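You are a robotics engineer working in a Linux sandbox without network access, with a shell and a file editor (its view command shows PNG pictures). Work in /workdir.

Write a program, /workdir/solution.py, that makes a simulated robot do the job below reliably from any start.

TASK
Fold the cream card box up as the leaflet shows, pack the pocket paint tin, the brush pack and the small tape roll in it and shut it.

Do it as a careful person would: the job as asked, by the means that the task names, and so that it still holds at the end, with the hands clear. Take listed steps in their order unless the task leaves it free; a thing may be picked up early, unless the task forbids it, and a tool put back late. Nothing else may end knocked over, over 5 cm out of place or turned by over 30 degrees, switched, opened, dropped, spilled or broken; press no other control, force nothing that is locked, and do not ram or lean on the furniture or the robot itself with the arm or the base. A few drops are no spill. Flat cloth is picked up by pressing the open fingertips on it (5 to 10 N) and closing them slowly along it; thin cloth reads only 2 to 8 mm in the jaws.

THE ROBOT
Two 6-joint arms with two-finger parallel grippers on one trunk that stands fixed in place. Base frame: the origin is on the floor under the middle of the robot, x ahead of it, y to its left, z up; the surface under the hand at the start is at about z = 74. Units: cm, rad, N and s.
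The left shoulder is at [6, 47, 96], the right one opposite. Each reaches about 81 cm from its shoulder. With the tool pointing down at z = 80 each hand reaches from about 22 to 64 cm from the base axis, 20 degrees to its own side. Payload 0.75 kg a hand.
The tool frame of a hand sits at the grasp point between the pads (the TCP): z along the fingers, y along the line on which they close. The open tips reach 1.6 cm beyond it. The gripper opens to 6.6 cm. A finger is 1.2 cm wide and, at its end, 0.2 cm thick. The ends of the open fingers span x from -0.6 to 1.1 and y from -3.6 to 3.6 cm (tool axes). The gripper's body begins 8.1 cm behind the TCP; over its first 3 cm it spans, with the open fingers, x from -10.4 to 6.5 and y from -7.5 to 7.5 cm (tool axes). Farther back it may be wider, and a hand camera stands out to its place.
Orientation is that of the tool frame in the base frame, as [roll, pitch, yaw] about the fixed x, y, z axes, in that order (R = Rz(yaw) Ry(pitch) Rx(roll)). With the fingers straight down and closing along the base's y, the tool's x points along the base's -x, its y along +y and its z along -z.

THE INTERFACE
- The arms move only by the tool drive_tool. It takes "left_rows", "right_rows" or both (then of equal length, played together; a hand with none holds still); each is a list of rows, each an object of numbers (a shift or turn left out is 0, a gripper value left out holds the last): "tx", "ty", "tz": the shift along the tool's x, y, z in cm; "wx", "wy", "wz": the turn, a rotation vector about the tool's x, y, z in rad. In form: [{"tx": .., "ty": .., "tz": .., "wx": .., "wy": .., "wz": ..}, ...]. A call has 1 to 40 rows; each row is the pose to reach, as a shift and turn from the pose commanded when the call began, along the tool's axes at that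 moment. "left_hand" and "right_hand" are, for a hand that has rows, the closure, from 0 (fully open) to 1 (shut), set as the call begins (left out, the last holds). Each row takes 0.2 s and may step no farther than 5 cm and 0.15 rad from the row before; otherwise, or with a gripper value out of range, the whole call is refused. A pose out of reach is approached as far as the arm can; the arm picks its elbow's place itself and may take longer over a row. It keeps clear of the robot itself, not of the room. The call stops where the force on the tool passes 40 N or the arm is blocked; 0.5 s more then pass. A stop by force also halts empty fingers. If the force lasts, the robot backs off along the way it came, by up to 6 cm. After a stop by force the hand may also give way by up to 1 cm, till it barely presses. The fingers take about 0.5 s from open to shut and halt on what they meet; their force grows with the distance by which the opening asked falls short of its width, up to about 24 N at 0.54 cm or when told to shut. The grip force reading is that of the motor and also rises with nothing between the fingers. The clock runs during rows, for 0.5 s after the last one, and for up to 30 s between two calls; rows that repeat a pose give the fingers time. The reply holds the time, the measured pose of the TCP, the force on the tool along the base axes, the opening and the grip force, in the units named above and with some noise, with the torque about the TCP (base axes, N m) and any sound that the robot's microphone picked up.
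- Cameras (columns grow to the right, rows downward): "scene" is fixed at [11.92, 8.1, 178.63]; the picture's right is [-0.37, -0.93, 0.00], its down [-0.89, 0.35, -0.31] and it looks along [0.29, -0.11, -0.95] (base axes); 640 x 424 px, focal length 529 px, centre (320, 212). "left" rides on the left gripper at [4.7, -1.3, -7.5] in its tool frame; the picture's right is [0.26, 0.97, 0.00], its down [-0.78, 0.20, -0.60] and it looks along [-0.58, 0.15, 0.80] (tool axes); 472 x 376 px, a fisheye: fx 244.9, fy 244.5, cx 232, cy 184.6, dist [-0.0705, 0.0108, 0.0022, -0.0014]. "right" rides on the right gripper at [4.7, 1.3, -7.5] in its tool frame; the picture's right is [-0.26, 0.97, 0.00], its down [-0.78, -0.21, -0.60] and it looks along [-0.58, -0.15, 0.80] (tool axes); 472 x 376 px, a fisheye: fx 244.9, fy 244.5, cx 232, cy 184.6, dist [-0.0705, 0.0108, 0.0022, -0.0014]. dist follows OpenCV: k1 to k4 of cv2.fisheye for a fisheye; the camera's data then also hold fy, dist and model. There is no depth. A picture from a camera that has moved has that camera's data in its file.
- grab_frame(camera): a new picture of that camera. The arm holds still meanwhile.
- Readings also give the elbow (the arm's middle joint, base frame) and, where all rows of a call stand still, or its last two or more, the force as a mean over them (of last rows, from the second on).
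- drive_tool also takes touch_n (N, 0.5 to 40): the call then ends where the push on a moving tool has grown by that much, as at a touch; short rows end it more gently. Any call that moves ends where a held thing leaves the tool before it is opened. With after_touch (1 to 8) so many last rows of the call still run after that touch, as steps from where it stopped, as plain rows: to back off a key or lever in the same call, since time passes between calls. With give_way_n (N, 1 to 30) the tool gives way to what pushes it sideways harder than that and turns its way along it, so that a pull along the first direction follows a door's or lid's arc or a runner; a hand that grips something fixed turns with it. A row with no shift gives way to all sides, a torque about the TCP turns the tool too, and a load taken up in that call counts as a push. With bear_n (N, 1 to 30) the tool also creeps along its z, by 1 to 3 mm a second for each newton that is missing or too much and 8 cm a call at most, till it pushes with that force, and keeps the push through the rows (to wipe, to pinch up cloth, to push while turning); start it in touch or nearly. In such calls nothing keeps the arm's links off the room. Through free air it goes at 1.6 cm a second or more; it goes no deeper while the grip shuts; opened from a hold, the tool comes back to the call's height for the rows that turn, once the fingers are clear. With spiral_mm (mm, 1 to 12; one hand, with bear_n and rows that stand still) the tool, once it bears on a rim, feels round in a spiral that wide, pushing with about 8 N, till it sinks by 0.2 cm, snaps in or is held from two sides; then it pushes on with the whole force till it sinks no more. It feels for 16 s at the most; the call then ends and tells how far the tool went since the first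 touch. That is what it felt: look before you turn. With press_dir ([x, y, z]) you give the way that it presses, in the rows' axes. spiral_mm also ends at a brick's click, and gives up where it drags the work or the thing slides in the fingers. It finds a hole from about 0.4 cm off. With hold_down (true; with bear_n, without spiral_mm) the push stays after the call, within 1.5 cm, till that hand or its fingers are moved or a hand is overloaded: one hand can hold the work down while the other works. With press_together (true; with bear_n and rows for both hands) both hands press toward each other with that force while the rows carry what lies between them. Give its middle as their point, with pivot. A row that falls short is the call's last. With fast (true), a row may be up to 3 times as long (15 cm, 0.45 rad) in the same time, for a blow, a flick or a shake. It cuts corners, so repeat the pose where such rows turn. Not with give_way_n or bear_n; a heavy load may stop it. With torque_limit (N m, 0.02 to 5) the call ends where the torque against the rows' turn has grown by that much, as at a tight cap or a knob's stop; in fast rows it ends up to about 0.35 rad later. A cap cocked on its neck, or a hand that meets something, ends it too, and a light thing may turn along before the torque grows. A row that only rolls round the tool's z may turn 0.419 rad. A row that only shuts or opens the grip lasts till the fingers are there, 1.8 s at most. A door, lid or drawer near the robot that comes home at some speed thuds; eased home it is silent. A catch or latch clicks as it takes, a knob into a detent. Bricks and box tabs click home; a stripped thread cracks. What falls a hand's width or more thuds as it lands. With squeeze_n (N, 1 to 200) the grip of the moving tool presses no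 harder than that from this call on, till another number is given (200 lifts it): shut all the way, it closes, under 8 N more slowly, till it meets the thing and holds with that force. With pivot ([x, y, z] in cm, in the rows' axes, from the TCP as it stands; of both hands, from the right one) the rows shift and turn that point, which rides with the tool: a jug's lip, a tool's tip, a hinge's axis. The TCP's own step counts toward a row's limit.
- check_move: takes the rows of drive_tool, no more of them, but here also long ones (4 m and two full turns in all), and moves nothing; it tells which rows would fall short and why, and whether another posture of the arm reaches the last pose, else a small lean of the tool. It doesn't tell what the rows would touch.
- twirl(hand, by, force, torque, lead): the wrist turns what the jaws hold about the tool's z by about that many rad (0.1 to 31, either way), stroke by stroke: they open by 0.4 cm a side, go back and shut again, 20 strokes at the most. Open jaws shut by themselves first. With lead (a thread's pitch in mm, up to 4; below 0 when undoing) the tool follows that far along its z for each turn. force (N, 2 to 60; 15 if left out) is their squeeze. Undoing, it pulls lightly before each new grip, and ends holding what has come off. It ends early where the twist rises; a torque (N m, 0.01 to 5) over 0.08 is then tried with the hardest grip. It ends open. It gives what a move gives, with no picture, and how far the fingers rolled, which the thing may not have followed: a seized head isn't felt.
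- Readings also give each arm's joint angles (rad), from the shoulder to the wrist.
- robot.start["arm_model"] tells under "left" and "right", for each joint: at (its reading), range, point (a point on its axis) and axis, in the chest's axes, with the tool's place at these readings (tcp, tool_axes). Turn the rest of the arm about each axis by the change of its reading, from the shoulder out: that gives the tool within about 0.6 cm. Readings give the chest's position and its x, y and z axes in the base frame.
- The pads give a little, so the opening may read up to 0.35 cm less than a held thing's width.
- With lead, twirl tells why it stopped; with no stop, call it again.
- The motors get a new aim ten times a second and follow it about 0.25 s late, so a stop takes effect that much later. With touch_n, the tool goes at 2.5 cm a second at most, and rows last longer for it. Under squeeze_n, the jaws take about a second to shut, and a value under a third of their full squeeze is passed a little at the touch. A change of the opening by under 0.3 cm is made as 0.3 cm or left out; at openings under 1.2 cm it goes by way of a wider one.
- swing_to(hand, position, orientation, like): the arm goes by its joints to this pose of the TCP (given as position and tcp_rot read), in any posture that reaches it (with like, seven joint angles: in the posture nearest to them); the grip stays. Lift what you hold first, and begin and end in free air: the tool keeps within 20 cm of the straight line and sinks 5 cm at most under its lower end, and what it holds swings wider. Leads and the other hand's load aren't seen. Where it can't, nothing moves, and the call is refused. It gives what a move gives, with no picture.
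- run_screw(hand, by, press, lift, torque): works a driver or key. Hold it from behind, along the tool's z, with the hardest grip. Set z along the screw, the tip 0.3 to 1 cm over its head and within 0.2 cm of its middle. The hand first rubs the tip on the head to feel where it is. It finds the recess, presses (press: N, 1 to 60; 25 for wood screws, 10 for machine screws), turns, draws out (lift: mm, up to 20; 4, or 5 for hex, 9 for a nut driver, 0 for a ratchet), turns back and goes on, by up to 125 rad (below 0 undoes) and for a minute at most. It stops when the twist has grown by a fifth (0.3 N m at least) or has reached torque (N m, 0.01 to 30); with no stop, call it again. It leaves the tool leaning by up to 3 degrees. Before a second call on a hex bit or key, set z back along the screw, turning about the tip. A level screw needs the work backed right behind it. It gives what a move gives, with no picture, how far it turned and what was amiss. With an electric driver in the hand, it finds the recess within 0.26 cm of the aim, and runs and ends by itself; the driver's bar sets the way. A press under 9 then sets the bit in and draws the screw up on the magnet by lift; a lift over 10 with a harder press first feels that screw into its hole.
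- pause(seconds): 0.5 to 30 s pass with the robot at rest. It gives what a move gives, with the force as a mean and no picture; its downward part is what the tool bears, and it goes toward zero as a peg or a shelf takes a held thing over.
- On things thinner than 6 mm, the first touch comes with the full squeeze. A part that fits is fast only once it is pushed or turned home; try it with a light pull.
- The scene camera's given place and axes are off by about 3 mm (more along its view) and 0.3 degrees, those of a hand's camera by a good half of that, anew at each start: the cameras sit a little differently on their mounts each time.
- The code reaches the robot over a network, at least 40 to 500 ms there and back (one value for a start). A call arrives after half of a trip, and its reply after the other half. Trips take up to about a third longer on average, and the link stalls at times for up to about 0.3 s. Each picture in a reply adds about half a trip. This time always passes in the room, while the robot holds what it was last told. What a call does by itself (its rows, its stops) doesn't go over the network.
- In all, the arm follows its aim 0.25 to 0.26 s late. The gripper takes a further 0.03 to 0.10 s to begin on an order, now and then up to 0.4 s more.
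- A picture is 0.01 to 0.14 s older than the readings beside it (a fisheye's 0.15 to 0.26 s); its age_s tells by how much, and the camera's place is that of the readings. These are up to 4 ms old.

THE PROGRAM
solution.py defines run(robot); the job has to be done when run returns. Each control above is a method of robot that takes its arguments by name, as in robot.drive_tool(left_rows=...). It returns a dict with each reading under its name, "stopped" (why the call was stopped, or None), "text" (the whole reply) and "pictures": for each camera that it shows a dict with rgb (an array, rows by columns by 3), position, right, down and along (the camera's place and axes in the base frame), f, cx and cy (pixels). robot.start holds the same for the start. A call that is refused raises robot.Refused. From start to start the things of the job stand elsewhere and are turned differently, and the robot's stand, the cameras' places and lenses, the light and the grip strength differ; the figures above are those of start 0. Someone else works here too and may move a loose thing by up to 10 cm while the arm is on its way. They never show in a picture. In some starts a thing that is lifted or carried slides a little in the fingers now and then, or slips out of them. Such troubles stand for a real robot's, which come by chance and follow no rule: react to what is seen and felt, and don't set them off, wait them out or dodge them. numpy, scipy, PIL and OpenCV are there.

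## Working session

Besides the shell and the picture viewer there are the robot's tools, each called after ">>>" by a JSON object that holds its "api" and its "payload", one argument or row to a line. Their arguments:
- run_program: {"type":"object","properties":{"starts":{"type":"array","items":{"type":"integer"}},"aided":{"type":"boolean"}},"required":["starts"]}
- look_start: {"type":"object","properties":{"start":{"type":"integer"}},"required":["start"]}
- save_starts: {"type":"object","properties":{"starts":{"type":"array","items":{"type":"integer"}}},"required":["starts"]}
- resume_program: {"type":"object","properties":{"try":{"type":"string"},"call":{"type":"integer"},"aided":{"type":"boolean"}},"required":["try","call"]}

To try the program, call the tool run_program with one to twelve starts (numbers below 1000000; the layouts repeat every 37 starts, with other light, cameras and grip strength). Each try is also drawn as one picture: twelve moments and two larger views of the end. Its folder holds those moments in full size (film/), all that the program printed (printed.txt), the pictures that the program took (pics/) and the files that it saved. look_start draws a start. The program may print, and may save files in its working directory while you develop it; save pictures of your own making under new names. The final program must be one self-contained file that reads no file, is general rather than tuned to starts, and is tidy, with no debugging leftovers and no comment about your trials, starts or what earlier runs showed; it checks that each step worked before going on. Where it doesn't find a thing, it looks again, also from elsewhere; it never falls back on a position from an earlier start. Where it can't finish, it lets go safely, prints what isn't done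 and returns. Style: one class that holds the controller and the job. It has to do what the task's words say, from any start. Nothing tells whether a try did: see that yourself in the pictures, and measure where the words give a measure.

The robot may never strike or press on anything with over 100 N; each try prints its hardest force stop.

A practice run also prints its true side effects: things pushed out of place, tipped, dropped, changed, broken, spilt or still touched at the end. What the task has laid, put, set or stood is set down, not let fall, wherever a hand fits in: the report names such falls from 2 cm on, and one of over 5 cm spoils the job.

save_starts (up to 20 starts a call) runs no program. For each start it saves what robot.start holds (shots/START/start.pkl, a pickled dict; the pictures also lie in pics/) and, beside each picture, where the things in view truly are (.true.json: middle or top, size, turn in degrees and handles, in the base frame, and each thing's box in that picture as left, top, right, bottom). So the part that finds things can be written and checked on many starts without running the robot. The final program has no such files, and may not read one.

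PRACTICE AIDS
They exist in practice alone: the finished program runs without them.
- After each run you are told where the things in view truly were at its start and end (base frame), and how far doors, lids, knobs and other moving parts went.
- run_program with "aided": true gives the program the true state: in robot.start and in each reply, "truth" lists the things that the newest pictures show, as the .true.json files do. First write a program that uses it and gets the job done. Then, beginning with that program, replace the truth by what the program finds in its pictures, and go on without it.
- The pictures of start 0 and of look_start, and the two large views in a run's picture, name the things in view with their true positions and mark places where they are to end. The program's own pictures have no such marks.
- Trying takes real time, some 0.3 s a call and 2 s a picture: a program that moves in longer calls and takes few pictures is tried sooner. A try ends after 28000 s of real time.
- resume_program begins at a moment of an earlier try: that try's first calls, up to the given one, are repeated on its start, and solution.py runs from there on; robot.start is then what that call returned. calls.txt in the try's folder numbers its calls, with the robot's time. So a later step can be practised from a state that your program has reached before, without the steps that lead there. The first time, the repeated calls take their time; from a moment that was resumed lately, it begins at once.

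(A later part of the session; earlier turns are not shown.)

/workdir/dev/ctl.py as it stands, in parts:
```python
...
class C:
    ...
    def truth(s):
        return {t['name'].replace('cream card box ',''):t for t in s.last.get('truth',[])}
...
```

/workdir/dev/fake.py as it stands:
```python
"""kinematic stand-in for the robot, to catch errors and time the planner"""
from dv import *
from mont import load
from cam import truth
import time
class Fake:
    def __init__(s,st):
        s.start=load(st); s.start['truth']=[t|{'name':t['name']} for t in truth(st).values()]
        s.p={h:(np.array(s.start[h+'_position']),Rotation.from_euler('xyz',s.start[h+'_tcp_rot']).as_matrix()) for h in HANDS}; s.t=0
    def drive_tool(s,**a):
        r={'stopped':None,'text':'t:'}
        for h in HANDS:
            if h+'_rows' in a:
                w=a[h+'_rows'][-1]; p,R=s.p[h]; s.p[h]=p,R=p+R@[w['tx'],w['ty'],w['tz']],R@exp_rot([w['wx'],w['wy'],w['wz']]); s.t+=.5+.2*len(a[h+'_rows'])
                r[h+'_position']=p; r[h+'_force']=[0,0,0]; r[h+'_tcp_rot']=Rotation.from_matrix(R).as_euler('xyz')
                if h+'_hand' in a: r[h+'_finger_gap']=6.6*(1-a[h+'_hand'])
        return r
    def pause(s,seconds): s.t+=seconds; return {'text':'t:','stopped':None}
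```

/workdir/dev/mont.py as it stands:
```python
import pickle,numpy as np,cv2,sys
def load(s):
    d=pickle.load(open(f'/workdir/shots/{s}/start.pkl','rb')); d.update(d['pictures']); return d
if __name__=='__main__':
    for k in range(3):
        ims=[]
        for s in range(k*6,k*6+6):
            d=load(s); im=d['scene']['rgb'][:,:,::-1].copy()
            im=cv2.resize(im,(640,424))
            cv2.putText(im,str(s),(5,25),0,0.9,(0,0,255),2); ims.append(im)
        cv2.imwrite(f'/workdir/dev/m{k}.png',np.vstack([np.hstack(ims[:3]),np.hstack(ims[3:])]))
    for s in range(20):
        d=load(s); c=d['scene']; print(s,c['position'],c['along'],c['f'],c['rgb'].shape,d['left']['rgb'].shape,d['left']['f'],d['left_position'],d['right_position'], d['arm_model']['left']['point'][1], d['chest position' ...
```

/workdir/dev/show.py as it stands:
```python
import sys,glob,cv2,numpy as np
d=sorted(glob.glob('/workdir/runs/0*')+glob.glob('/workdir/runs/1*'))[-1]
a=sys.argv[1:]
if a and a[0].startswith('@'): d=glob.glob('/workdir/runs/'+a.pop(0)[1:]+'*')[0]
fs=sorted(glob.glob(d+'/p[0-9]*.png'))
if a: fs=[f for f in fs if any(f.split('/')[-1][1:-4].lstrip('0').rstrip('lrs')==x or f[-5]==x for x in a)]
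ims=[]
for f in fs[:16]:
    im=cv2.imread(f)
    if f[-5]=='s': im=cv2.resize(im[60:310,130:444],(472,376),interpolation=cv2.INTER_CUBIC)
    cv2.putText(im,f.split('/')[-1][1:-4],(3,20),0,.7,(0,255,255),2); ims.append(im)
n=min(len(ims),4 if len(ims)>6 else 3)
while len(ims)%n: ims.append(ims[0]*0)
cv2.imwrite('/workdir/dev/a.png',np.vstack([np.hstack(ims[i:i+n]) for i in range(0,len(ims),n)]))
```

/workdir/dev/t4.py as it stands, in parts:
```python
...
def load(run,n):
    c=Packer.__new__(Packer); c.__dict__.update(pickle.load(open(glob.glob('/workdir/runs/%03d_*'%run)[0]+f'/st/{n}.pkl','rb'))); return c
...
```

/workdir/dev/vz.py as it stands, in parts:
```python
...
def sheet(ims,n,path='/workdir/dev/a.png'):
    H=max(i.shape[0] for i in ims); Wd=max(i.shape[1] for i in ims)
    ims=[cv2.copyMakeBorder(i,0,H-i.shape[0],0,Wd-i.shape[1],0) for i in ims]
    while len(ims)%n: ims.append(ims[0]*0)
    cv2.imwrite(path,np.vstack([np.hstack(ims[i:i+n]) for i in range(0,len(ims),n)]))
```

```bash
cd /workdir/dev; sed 's/np.float64//g; s/\.0\b//g' ../runs/048_start13/log.txt | awk '/^#[0-9]/{n=substr($1,2)+0} (n>=810&&n<=846)||(n>=873&&n<=893)' | cut -c1-150 | grep -v "pic\|wait | *$"; echo; sed 's/np.float64//g; s/\.0\b//g' ../runs/040_start13/log.txt | tail -32 | cut -c1-150
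```

```text
#810  r -4.5,12.5,7.1 e-0.1,0.1,-0.1 F-5,-11,1 g4 | 
#813  r -4.4,12.5,7.4 e0.1,0.2,0.2 F8,13,-4 g0 | 
#814  r -3.1,14.8,2.7 e-0.1,-0.2,0.2 F-7,-14,1 g0 | 
#815  r -3,15.2,1.9 e0,0.2,0.6 F-2,-3,3 g0 | 
#816  r -3.1,15,0.6 e-0.1,0,0.1 F-8,-16,8 g0 | 
#817  r -3.2,15,0.5 e-0.2,0,0 F3,6,22 g0 | B=41.5,-6.3,0.1/-2/0
#818  r -3.2,15,0.5 e-0.2,-0,0 F-9,-6,22 g0 | 
#819  l 11.1,24.5,7.2 e0,-0,-0.4 F-13,4,0 g6.6 | 
#822  l 9.9,24.5,1.8 e0.1,0,-0.1 F2,-1,4 g6.6 | 
#823  l 9.6,24.6,0.5 e-0.1,0.1,-0.1 F1,2,14 g6.5 | 
#824  l 9.1,24.7,0.6 e-0,0.2,0.1 F13,-5,0 g6.6 | 
#825  l 8.6,24.9,0.7 e-0.6,0.4,0.2 F16,2,-0 g6.6 | B=41.7,-6.2,0.1/-1/0
#826  l 5.6,24.6,1.2 e-2.7,-0.3,-0.9 F11,-3,-4 g6.6 | B=43,-5.6,0.1/5/0
#828  l 9.5,25,3.5 e-0,0,-0.1 F-11,5,2 g6.6 | 
#829  l 11,24.4,7.4 e-0,-0.1,-0.2 F-13,6,1 g6.6 | 
#832  l 9.9,24.9,1.9 e0,-0,-0 F12,-7,-4 g6.6 | 
#833  l 9.6,25.2,0.5 e-0.2,0.3,-0.1 F-5,3,12 g6.5 | 
#834  l 9.1,25.2,0.6 e-0.1,0.3,0.1 F14,-4,1 g6.6 | 
#835  l 8.1,25.1,1 e-1.1,0.2,0.5 F13,-1,3 g6.6 | B=43.2,-5.5,0.1/6/0
#836  l 4.8,24.9,1.4 e-3,-0.2,-1 F3,-1,-5 g6.6 | 
#838  l 9,25.2,3.8 e-0.1,0.1,-0 F-10,5,3 g6.6 | 
#839  l 11,24.9,7.7 e-0,0,0.2 F-9,5,0 g6.6 | 
#842  l 9.8,25,1.9 e-0.1,0.1,0 F3,-0,2 g6.6 | 
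#843  l 9.6,25.2,0.6 e-0.2,0.2,-0.1 F-2,2,10 g6.5 | 
#844  l 9,25.3,0.6 e-0.2,0.3,0.1 F12,-1,0 g6.6 | 
#845  l 7.3,24.8,1 e-1.9,-0.1,0.5 F9,2,5 g6.6 | 
#846  l 3.4,24.5,1.5 e-3.5,-0.3,-0.9 F8,-5,-5 g6.6 | 
#873  r -5.2,12.8,7.3 e-0.3,0.2,0.2 F-8,-10,2 g4 | 
#876  r -5,12.7,7.3 e-0.1,0.1,0.2 F2,3,4 g0 | 
#877  r -3.2,15,2.5 e-0.2,-0,0 F-11,-12,1 g0 | 
#878  r -3.1,15.1,1.4 e-0.1,0.1,0.1 F-10,-12,4 g0 | 
#879  r -3,15.1,0.6 e-0,0.1,0.1 F-9,-11,5 g0 | 
#880  r -3.1,15.1,0.5 e-0.1,0.1,0 F16,21,22 g0 | B=43.6,-6.3,0.1/7/0
#881  r -3.1,15.1,0.5 e-0.1,0.1,0 F2,13,21 g0 | B=43.5,-6.4,0.1/7/0
#882  l 11.3,20.2,7.5 e0.3,0.2,-0.1 F-13,9,1 g6.6 | B=43.6,-6.4,0.1/7/0
#885  l 10,20.1,1.9 e0.1,0.1,0 F3,-1,4 g6.6 | 
#886  l 9.5,20.2,0.5 e-0.3,0.2,-0.1 F-8,9,12 g6.5 | 
#887  l 9.1,20,0.5 e-0,0,0.1 F15,-9,1 g6.6 | 
#888  l 8.7,20.2,0.6 e-0.4,0.2,0.1 F25,-6,-2 g6.6 | 
#889  l 5.4,19.7,1.1 e-3,-0.5,-0.9 F9,-8,-5 g6.6 | B=44.1,-6,0.1/10/0
#891  l 9.8,20.3,3.5 e0.1,0.1,0 F-10,8,1 g6.6 | 
#892  l 11,20.1,7.4 e-0.1,0.1,-0.1 F-10,8,-1 g6.6 | 

#401  l 0.1,23.1,9.3 e0.1,0.3,0.2 F-1,1,-5 g0 | bk=35.5 lid=4 flap=66.6 B=38.3,-9.6,0.1/0/0
#402  l 0.1,18.8,13 e0.1,0.4,0.1 F-0,1,-6 g0 | bk=48.5 lid=8.2
#403  l 0,13.9,15.4 e0,0.4,-0.2 F-6,7,0 g0 | fr=90.5 bk=62.9 lid=10
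#404  l 0.2,9.8,17.1 e0.2,0.3,-0.1 F-7,8,-0 g0 | bk=78.1 in=87.7 lid=9.8
#405  l 0.2,7.7,12.9 e0.2,0.4,-0.1 F-5,8,2 g0 | fr=90.4 bk=87.4 lid=9.1 B=38.4,-9.6,0.1/0/0
#406  l 0.5,7.2,10.1 e0.5,0.4,0.3 F-1,4,4 g0 | fr=90.5 bk=90.6 lid=11.9
#407  l 0.4,6.8,8.3 e0.4,0.7,-0.1 F-6,11,5 g0 | bk=90.8 nb=97 lid=22.8
#408  l 0.5,5.7,7.4 e0.5,0.5,-0.1 F-3,8,6 g0 | bk=90.9 nb=99.6 lid=47.7 B=38.4,-9.6,0/0/0
#409  r 0.1,-7,6.1 e0.2,-0.1,0.4 F-1,-0,-5 g0 | fr=89.4 nb=99.5 rim=91.4 lid=48.8 B=38,-10,0/1/0
#410  r 0.1,-11.8,7.2 e0.2,0.1,0.4 F7,4,-4 g0 | nb=99.4 lid=48.2 B=38,-10.1,0/1/0
#411  l -0.1,4.8,6.7 e-0.1,0.1,0 F-3,7,7 g0 | bk=90.8 nb=98.3 fb=101 lid=61 B=37.9,-10.2,0/1/0
    best right 0
#412  r -0.3,-4.9,15.3 e-0.3,0.1,0.2 F-1,0,3 g5 | bk=90.7 nb=95.3 in=87.8 lid=63.8
#413  r -0,-4.9,11.5 e-0,0.1,0.3 F1,3,4 g5 | bk=90.6 nb=93.9 lid=64.8
#414  pic scene | lid=65
#415  r -0,-4.8,10.8 e-0,0.1,0.4 F8,8,-2 g4.2 | nb=92.5 lid=66.1 flap=68.3
#416  r 0.1,-4.8,10.1 e0.1,-0.2,0.5 F8,2,-1 g3.3 | bk=88.8 nb=91.1 lid=72 flap=99.4 B=38.1,-10.1,0/1/0
#417  r 0.1,-4.9,8.8 e0.1,0,0.3 F2,-0,4 g3.3 | bk=87 nb=91 lid=77.9 flap=95.1 B=38,-9.9,0/1/0
#418  r 0.1,-5.2,7.8 e0.1,-0,0.3 F3,2,3 g3.3 | bk=86.8 lid=79.1 flap=92.4 B=38,-9.8,0/1/0
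#419  r -0,-5.3,7 e-0,-0,0.4 F1,1,3 g3.3 | bk=87 lid=80.7 flap=92.7 B=38,-9.7,0/1/0
#420  pic right | nf=89.6
#421  r -0.1,-5.8,6.9 e-0.1,-0,0.1 F-7,-5,2 g3.3 | bk=87.6 lid=83.5 B=38,-9.9,0/1/0
#422  r -0.2,-7.3,6.7 e-0.1,-0.1,-0.1 F-7,-7,2 g6 | bk=89 nb=90.9 lid=84.4 flap=93.5 B=38,-10.6,0/1/0
#423  r -0.4,-7.7,5.3 e-0.4,-0.3,-0.6 F1,1,5 g6 | bk=90.5 lid=89.5 flap=90.8 B=37.7,-10.8,0/0/0
#424  r -0.5,-7.7,4.7 e-0.5,-0.3,-0.1 F-0,0,17 g6 | bk=88.9 nb=90.2 lid=93.6 flap=86.4 B=37.6,-10.9,0/0/0
#425 wait | bk=88.5 nb=89.6 lid=94.1 flap=85.9
#426  l 0.8,10.6,11.8 e0.2,0.3,0.2 F6,-9,-4 g0 | bk=88.3 nb=89.5 lid=94.2 flap=85.8
#427  r -0,-7.3,6.5 e0,0.1,0.3 F-1,-1,-5 g6 | bk=87.4 nb=90.1 lid=91.4 flap=88 B=37.6,-11,0.1/0/0
#428  r -0,-7.4,14.6 e0,-0,0.3 F-0,-1,-5 g6 | 
#429 wait | 
#430 wait | 
#431  pic scene | 
```

```bash
cd /workdir/dev; python3 show.py @048 1123 1126 1132 1145 1146 1147; ls ../runs/048_start13/p11*
```

```text
../runs/048_start13/p1106l.png
../runs/048_start13/p1123r.png
../runs/048_start13/p1126s.png
../runs/048_start13/p1132r.png
../runs/048_start13/p1146s.png
../runs/048_start13/p1147l.png
../runs/048_start13/p1148r.png
../runs/048_start13/p1168s.png
../runs/048_start13/p1169l.png
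../runs/048_start13/p1170r.png
../runs/048_start13/p1190s.png
../runs/048_start13/p1191l.png
../runs/048_start13/p1192r.png
```

View /workdir/dev/a.png

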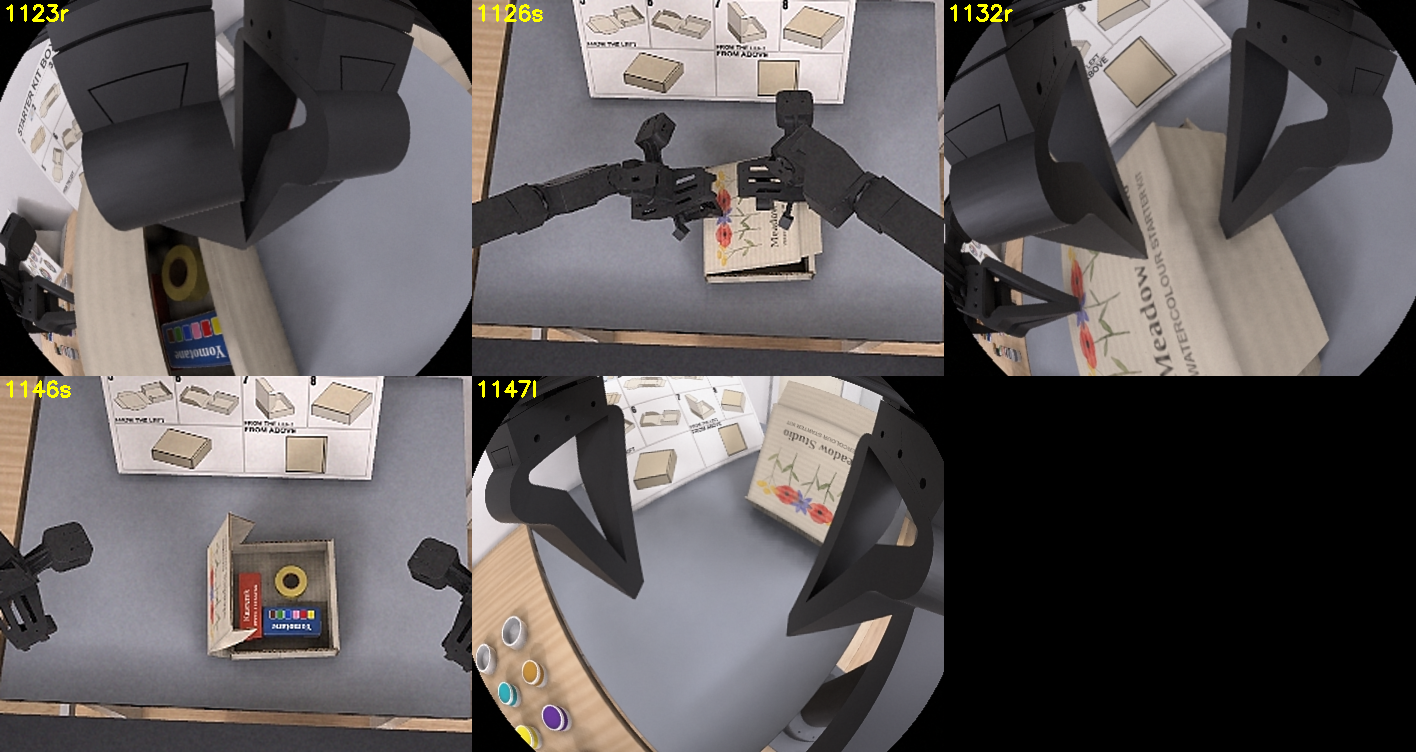

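```bash
cd /workdir/dev; cat vz.py; ls ../runs/047_start13/p*.png | sed 's/.*\///; s/.png//' | tr '\n' ' '; python3 show.py @047 238 239 240 259 260 261 322 323 324 457 458 459
```

```text
from job import *
def overlay(c,v,k=1,angles=None):
    im=cv2.resize(np.ascontiguousarray(v['rgb'][:,:,::-1]),None,fx=k,fy=k,interpolation=cv2.INTER_CUBIC)
    panel,pt,px,n,clear=c.outline(v,angles)
    if len(px):
        s=c.contrast(v,px,n,clear,1).max(1)
        for p,cl,x in zip(px,clear,s):
            cv2.circle(im,tuple(np.round((p+.5)*k-.5).astype(int)),1,((0,200,0) if x>.12 else (0,0,255)) if cl else ((255,128,0) if x>.07 else (255,0,255)),-1)
    return im if v['name']=='scene' else im[::-1,::-1].copy()
def sheet(ims,n,path='/workdir/dev/a.png'):
    H=max(i.shape[0] for i in ims); Wd=max(i.shape[1] for i in ims)
    ims=[cv2.copyMakeBorder(i,0,H-i.shape[0],0,Wd-i.shape[1],0) for i in ims]
    while len(ims)%n: ims.append(ims[0]*0)
    cv2.imwrite(path,np.vstack([np.hstack(ims[i:i+n]) for i in range(0,len(ims),n)]))
p225l p238s p239l p240r p243l p259s p260l p261r p264r p280s p281l p282r p285l p301s p302l p303r p306r p322s p323l p324r p327l p340s p341l p342r p345r p367s p368l p369r p372r p395s p396l p397r p400r p416s p417l p418r p421l p430r p444r p457s p458l p459r p462r p478s p479l p480r p483l p491r p523s p524l p525r 
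```

View /workdir/dev/a.png

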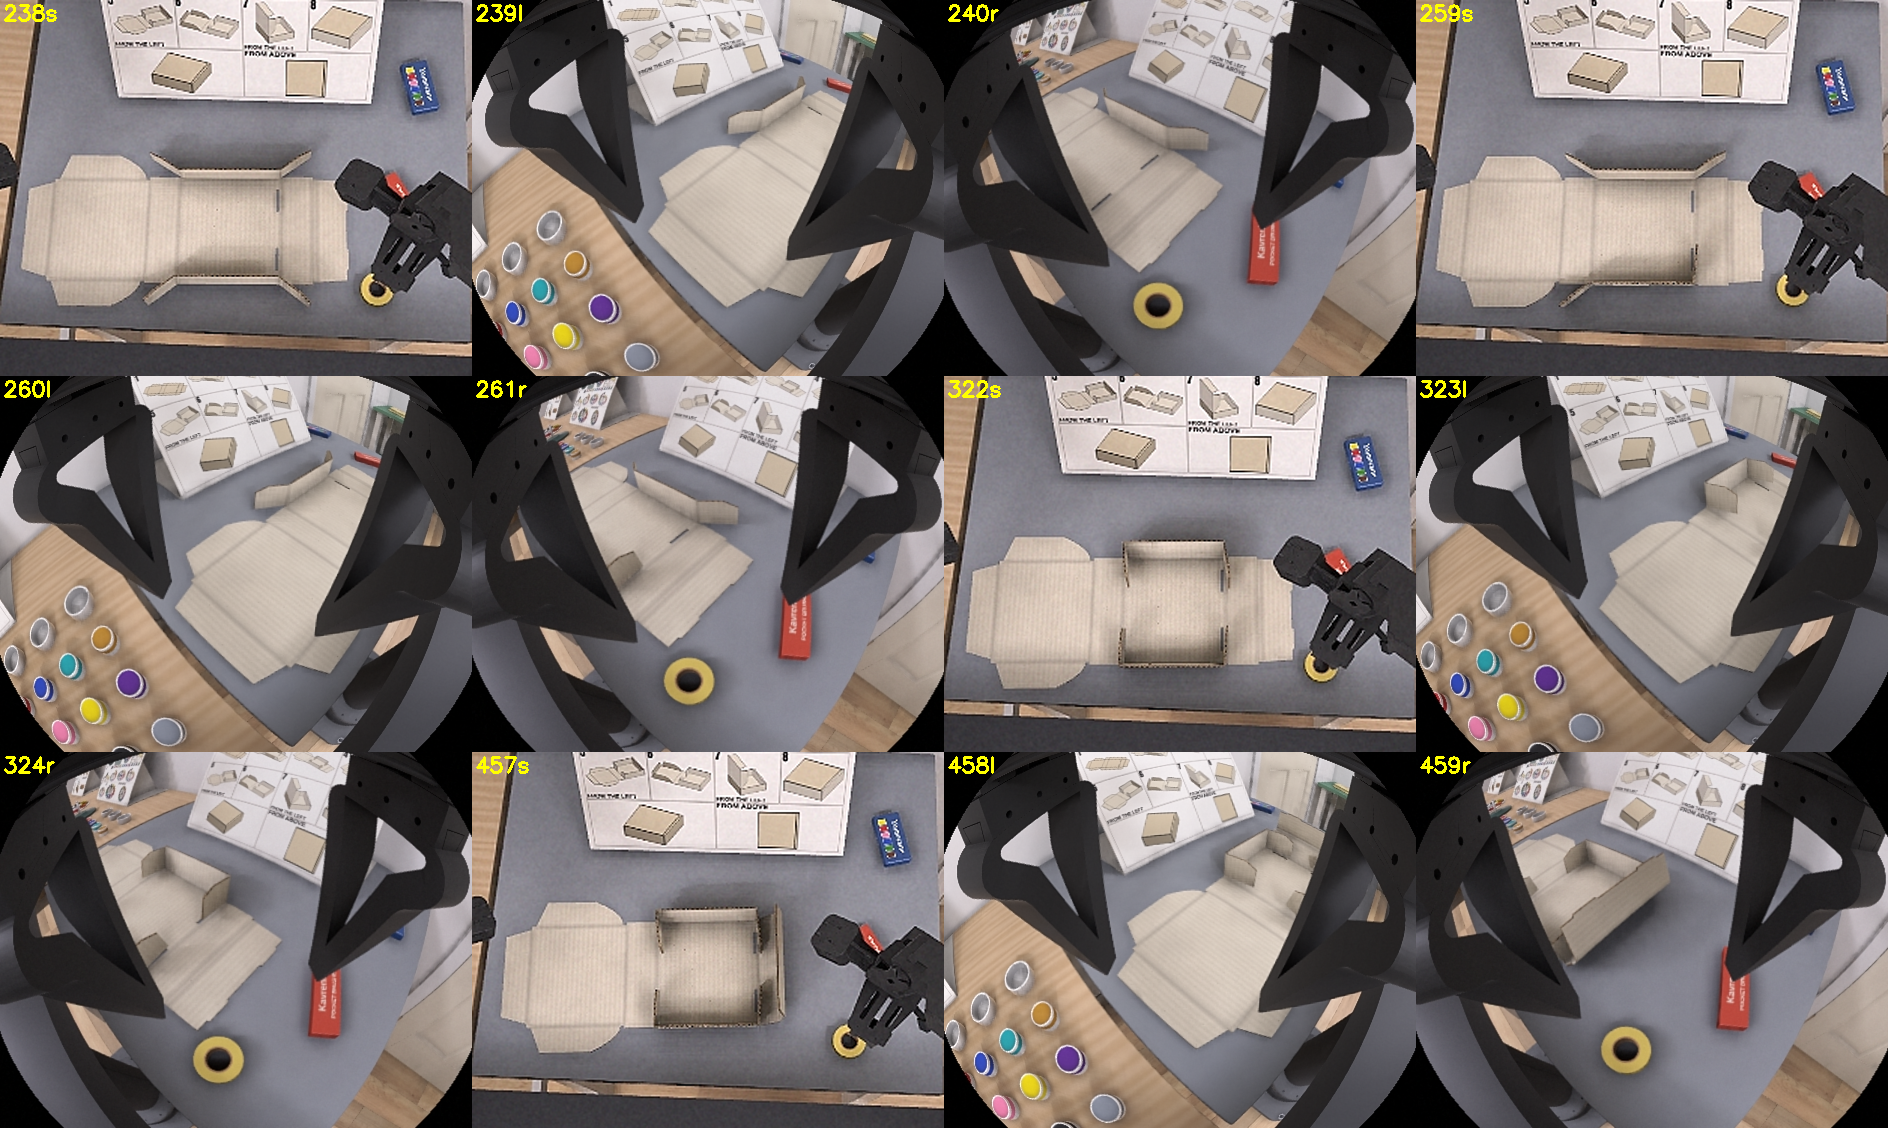

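```bash
cd /workdir/dev; cat > z.py <<'EOF'
import sys,cv2,numpy as np
from vz import sheet
ims=[]
for a in sys.argv[1:]:
    im=cv2.imread('/workdir/runs/'+a+'.png')
    if a[-1]=='s': im=cv2.resize(im[165:290,190:347],None,fx=4,fy=4,interpolation=cv2.INTER_CUBIC)
    else: im=cv2.resize(im,None,fx=1.33,fy=1.33,interpolation=cv2.INTER_CUBIC)
    cv2.putText(im,a[-5:],(3,20),0,.7,(0,255,255),2); ims.append(im)
sheet(ims,3)
EOF
ls ../runs/048_start13/p*.png | sed 's/.*\///; s/.png//' | tr '\n' ' ' | cut -c1-900; python3 z.py 047_start13/p322s 047_start13/p457s 047_start13/p523s 047_start13/p444r 047_start13/p491r 047_start13/p264r
```

```text
p1006l p1022s p1023l p1024r p1027l p1040s p1041l p1042r p1045r p1054l p1068l p1091s p1092l p1093r p1106l p1123r p1126s p1132r p1146s p1147l p1148r p1168s p1169l p1170r p1190s p1191l p1192r p1212s p1213l p1214r p528r p531r p534r p537l p551s p552l p553r p556r p559r p573s p574l p575r p578r p581r p584r p597s p598l p599r p602r p606r p618s p619l p620r p623r p626r p629r p641s p642l p643r p646r p649l p663s p664l p665r p668l p677r p691r p719s p720l p721r p724l p737s p738l p739r p747s p748l p749r p752l p761r p789s p790l p791r p794l p807s p808l p809r p812r p821l p831l p841l p851l p861l p870s p871l p872r p875r p884l p894l p904l p916l p927l p946s p947l p948r p951r p959l p975s p976l p977r p980l p993s p994l p995r p998r 
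```

View /workdir/dev/a.png

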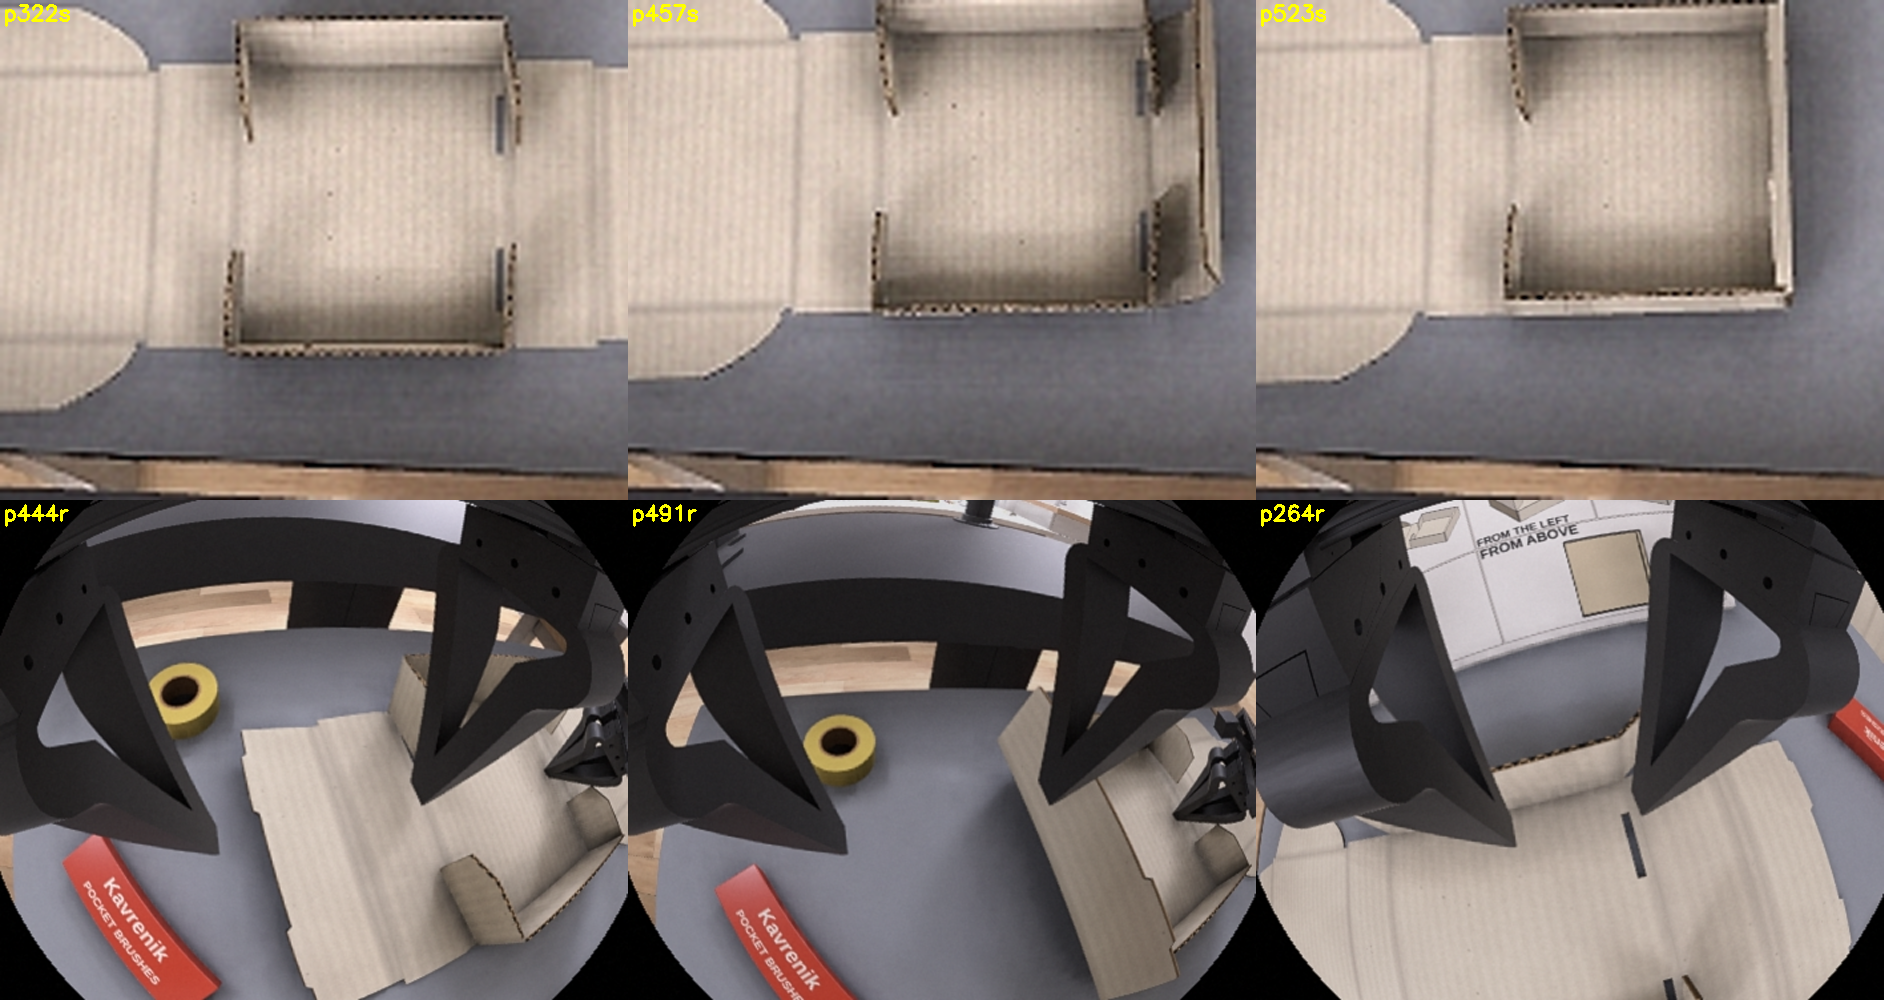

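```bash
cd /workdir/dev; python3 - <<'EOF'
from fake import *
for s in range(20):
    t=truth(s); st=load(s); c=st['pictures']['scene']
    print(s,t['cream card box']['centre'],t['cream card box']['yaw'],st['chest position'],np.round(c['position'],0),np.round(c['along'],2),np.round(c['right'],2),round(c['f']),st['arm_model']['left']['point'][1])
EOF
```

```text
0 [36.5, 7.1, 74.1] -17.0 [-0.01, 0.0, 96.0] [ 12.   8. 179.] [ 0.29 -0.11 -0.95] [-0.37 -0.93  0.  ] 529 [6.0, 47.0, 0.0]
1 [36.8, 12.5, 74.1] 7.0 [0.0, -0.01, 95.99] [  8. 108. 160.] [ 0.29 -0.73 -0.62] [-0.93 -0.37  0.  ] 582 [6.0, 47.0, 0.0]
2 [38.2, 12.1, 74.1] 18.0 [0.0, 0.01, 96.01] [ -2.  13. 173.] [ 0.4  -0.12 -0.91] [-0.28 -0.96  0.  ] 542 [6.0, 47.0, 0.0]
3 [38.8, 17.7, 74.1] 36.0 [-0.02, -0.0, 96.0] [  2.  78. 146.] [ 0.32 -0.69 -0.64] [-0.91 -0.42  0.  ] 466 [6.0, 47.0, 0.0]
4 [44.3, 5.4, 74.1] -7.0 [0.0, 0.0, 96.01] [ 16.  -3. 179.] [ 0.17 -0.02 -0.98] [-0.1  -0.99  0.  ] 388 [6.0, 47.0, 0.0]
5 [45.4, 14.1, 74.1] 25.0 [-0.0, 0.0, 95.99] [  9. -15. 208.] [ 0.19  0.18 -0.97] [ 0.68 -0.74  0.  ] 553 [6.0, 47.0, 0.0]
6 [44.6, 6.9, 74.1] -19.0 [0.01, 0.01, 96.0] [  5.  14. 172.] [ 0.43 -0.17 -0.88] [-0.37 -0.93  0.  ] 582 [6.0, 47.0, 0.0]
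7 [40.8, 24.9, 74.1] -16.0 [-0.0, -0.01, 96.0] [ -1.  21. 209.] [ 0.31 -0.01 -0.95] [-0.02 -1.    0.  ] 582 [6.0, 47.0, 0.0]
8 [38.8, 5.5, 74.1] 32.0 [0.01, 0.0, 96.01] [ 17. -12. 177.] [ 0.16  0.05 -0.99] [ 0.3  -0.95  0.  ] 406 [6.0, 47.0, 0.0]
9 [45.7, 14.8, 74.1] -4.0 [-0.0, -0.0, 96.0] [ -4.  23. 208.] [ 0.37 -0.12 -0.92] [-0.31 -0.95  0.  ] 582 [6.0, 47.0, 0.0]
10 [44.5, 18.7, 74.1] -6.0 [0.02, 0.0, 96.0] [  7.  26. 211.] [ 0.32 -0.11 -0.94] [-0.34 -0.94  0.  ] 582 [6.0, 47.0, 0.0]
11 [44.7, 10.7, 74.1] 8.0 [0.0, -0.01, 95.99] [  1.   2. 172.] [ 0.36  0.   -0.93] [ 0.01 -1.    0.  ] 512 [6.0, 47.0, 0.0]
12 [38.9, -4.8, 74.1] 17.0 [0.01, 0.01, 96.0] [  8. -20. 175.] [ 0.24  0.13 -0.96] [ 0.48 -0.88  0.  ] 421 [6.0, 47.0, 0.0]
13 [39.9, 2.0, 74.1] 0.0 [-0.01, 0.01, 96.0] [ 10.  -8. 181.] [ 0.25  0.01 -0.97] [ 0.04 -1.    0.  ] 460 [6.0, 47.0, 0.0]
14 [37.8, 10.7, 74.1] -7.0 [0.03, -0.01, 95.99] [ 10.   8. 177.] [ 0.31 -0.01 -0.95] [-0.05 -1.    0.  ] 582 [6.0, 47.0, 0.0]
15 [43.4, 24.2, 74.1] -7.0 [-0.01, -0.01, 95.99] [ -3.   7. 212.] [ 0.28  0.06 -0.96] [ 0.2  -0.98  0.  ] 582 [6.0, 47.0, 0.0]
16 [35.1, 8.8, 74.1] 13.0 [0.0, 0.01, 96.01] [ 10.   6. 177.] [ 0.27 -0.06 -0.96] [-0.22 -0.98  0.  ] 557 [6.0, 47.0, 0.0]
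17 [39.6, 13.9, 74.1] 3.0 [-0.03, -0.01, 96.01] [ 12.   7. 179.] [ 0.26 -0.   -0.97] [-0. -1.  0.] 567 [6.0, 47.0, 0.0]
18 [41.6, 3.2, 74.1] 8.0 [0.02, -0.0, 96.0] [ -7. -57. 192.] [ 0.41  0.41 -0.81] [ 0.71 -0.71  0.  ] 582 [6.0, 47.0, 0.0]
19 [44.6, 8.3, 74.1] -7.0 [0.01, 0.01, 96.01] [ 26. -15. 173.] [ 0.24  0.16 -0.96] [ 0.56 -0.83  0.  ] 486 [6.0, 47.0, 0.0]
```

```bash
cd /workdir/dev; ls; cat mk; wc -l p*.py 2>/dev/null || wc -l p?*; cat p1*
```

```text
__pycache__
a.png
cam.py
ctl.py
dv.py
e1.py
e2.py
e3.py
ed.py
fake.py
ident.py
ident2.py
ident3.py
job.py
job_v1.py
job_v2.py
kin.py
lg
lib.py
lq
ls_
m0.png
m1.png
m2.png
mk
mont.py
p1.py
p2.py
p3.py
p4.py
p5.py
p6.py
show.py
t1.py
t10.py
t11.py
t12.py
t13.py
t14.py
t15.py
t16.py
t17.py
t18.py
t19.py
t2.py
t20.py
t21.py
t22.py
t23.py
t3.py
t4.py
t5.py
t6.py
t7.py
t8.py
t9.py
tab.py
vz.py
z.py
#!/bin/bash
cd /workdir/dev; cat p1.py p2.py p3.py p4.py p5.py p6.py > job.py; python3 -c "import job"
   88 p1.py
  300 p2.py
  313 p3.py
  216 p4.py
  293 p5.py
   98 p6.py
 1308 total
import itertools
import numpy as np, cv2
from scipy.ndimage import map_coordinates
from scipy.optimize import least_squares
from scipy.spatial.transform import Rotation

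HANDS = ('left', 'right')
def vec(*a): return np.array(a, float)
U, V, W = np.eye(3)
def unit(a): return a / (np.linalg.norm(a) + 1e-12)
def turn(axis, deg):
    x, y, z = axis; k = np.array([[0, -z, y], [z, 0, -x], [-y, x, 0]]); t = np.radians(deg)
    return np.eye(3) + np.sin(t) * k + (1 - np.cos(t)) * k @ k
def log_rot(R): return Rotation.from_matrix(R).as_rotvec()
def exp_rot(w): return Rotation.from_rotvec(w).as_matrix()
def upright(y): return np.column_stack([np.cross(y, -W), y, -W])
def lean(toward, deg): return turn(np.cross(W, toward), deg)
def heading(deg): return turn(W, deg) @ U
def sind(a): return np.sin(np.radians(a))
def cosd(a): return np.cos(np.radians(a))

TIP = vec(.25, 0, 1.6)
CORNERS = np.array([[.93, -3.37, 1.5], [.93, 3.37, 1.5]])
PLAY = vec(2.2, 20.5, 7, 3.5, 5, 5) * 1e-3
STIFFNESS = vec(150, 200, 218, 45, 48, 20)
# in tool axes: balls (x, y, z, radius) that fill a finger and the body, and points up a finger's edges from its tip
FINGER = np.array([[.3, .3, .8, .55], [.3, .7, -.6, .9], [.4, 1.2, -2.4, 1.4], [.5, 1.7, -4.8, 2.0], [.5, 2.1, -7.6, 2.3]])
RIDGES = np.array([[x * (.6 + .13 * d), y * (.2 + .4 * d), -d] for x in (1, -1) for y in (0, 1) for d in np.arange(0, 5, .2)])
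BODY = np.array([[x, y, -10.5, 2.3] for x in (-1.2, 1.2) for y in (-5.4, -1.8, 1.8, 5.4)] + [[5, 1, -8, 1.7], [5, -1, -8, 1.7], [-4.5, 0, -12.5, 2.4],
                [-8, 0, -11.3, 3.1], [0, 0, -15, 3.6], [0, 0, -20, 4.]])

def mirrored(half): return half + [(-u, v) for u, v in half[::-1]]
def make_panels():
    """name: (parent, point on the hinge, outward direction, outline), all in the flat blank"""
    p = {'base': (None, None, None, mirrored([(8.65, -8.15), (8.65, 8.15)])),
         'front': ('base', (0, -8.15), -V, mirrored([(8.75, -13.06), (8.75, -8.15)])),
         'rim': ('front', (0, -13.06), -V, mirrored([(8.4, -13.76), (8.4, -13.06)])),
         'inner': ('rim', (0, -13.76), -V, mirrored([(3, -18.4), (3.2, -18.7), (6.2, -18.7), (6.4, -18.4), (8.15, -18.4), (8.3, -13.76)])),
         'back': ('base', (0, 8.15), V, mirrored([(8.75, 8.15), (8.75, 13.06)])),
         'lid': ('back', (0, 13.06), V, mirrored([(8.3, 13.06), (8.3, 28.4)])),
         'flap': ('lid', (0, 28.4), V, mirrored([(7.8, 28.4), (6.65, 32.58)]))}
    for name, s in (('near', -1), ('far', 1)):
        def side(points): return [(s * u, v) for u, v in points][::s]
        p[name] = ('base', (s * 8.65, 0), s * U, side([(8.65, -7.82), (13.6, -7.82), (13.6, 7.82), (8.65, 7.82)]))
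        p[name + ' front ear'] = (name, (s * 11, -7.82), -V, side([(8.9, -13.8), (12.4, -13.8), (13.45, -11.8), (13.45, -7.82), (8.9, -7.82)]))
        p[name + ' back ear'] = (name, (s * 11, 7.82), V, side([(8.9, 7.82), (13.45, 7.82), (13.45, 11.5), (12.4, 13.5), (8.9, 13.5)]))
        p[name + ' wing'] = ('lid', (s * 8.2, 21), s * U, side([(8.3, 13.85), (9.3, 14.2), (10.3, 15.05), (11.3, 16.4), (12.33, 18.35), (12.33, 26.3), (8.3, 27.8)]))
    return p
PANELS = make_panels()
HINGES = list(PANELS)[1:]
def lineage(name): return [name] + lineage(PANELS[name][0]) if PANELS[name][0] else []
CARRIES = np.array([[n in lineage(m) for n in HINGES] for m in PANELS])

def make_edges():
    """Points along the panels' outlines: panel number, point, tangent, outward normal, and whether the card is cut there."""
    rows = []
    for i, name in enumerate(PANELS):
        outline = np.array(PANELS[name][3]); others = [np.float32(PANELS[n][3]) for n in PANELS if n != name]
        for a, b in zip(outline, np.roll(outline, -1, 0)):
            t = unit(b - a); n = t[::-1] * [1, -1]
            if cv2.pointPolygonTest(np.float32(outline), tuple((a + b) / 2 + n * .05), False) > 0: n = -n
            for s in np.arange(.4, np.linalg.norm(b - a) - .3, .5):
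                p = a + t * s
                rows.append([i, *p, .15, *t, 0, *n, 0, all(cv2.pointPolygonTest(o, tuple(p + n * .02), False) < 0 for o in others)])
    rows = np.array(rows)
    return rows[:, 0].astype(int), rows[:, 1:4], rows[:, 4:7], rows[:, 7:10], rows[:, 10] > 0
EDGES = make_edges()

def hull_planes(outline):
    hull = cv2.convexHull(np.float32(outline))[:, 0]; t = np.roll(hull, -1, 0) - hull
    n = t[:, ::-1] * [1, -1] / np.linalg.norm(t, axis=1)[:, None]
    return n, (n * hull).sum(1)
HULLS = [hull_planes(p[3]) for p in PANELS.values()]

# what the estimate holds: joint offsets, cameras' seats, the joints' slack in one picture, the box's place, its hinges
JOINTS = {'left': slice(0, 6), 'right': slice(6, 12)}
SEAT = {'left': slice(12, 18), 'right': slice(18, 24), 'scene': slice(24, 30)}
SLACK, PLACE, FOLDS = slice(30, 36), slice(36, 39), slice(39, 39 + len(HINGES))

# the things to pack: size, and the place in the box (u, v, turn) with the spot where each is lowered
SIZES = {'brush pack': vec(10.5, 3.4, 1.6), 'paint tin': vec(9, 4.6, 1.7), 'tape roll': vec(5.1, 5.1, 1.8)}
BERTHS = {'brush pack': (0, 5, 0), 'paint tin': (-3.1, -1.8, 90), 'tape roll': (3.4, -1.6, 0)}
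def footprint(name, pose):
    """The outline on the table of a thing at pose (x, y, turn in degrees)."""
    a = np.arange(0, 360, 15)
    shape = np.column_stack([cosd(a), sind(a)] if name == 'tape roll' else [(1, -1, -1, 1), (1, 1, -1, -1)])
    return shape * SIZES[name][:2] / 2 @ turn(W, pose[2])[:2, :2].T + pose[:2]
```

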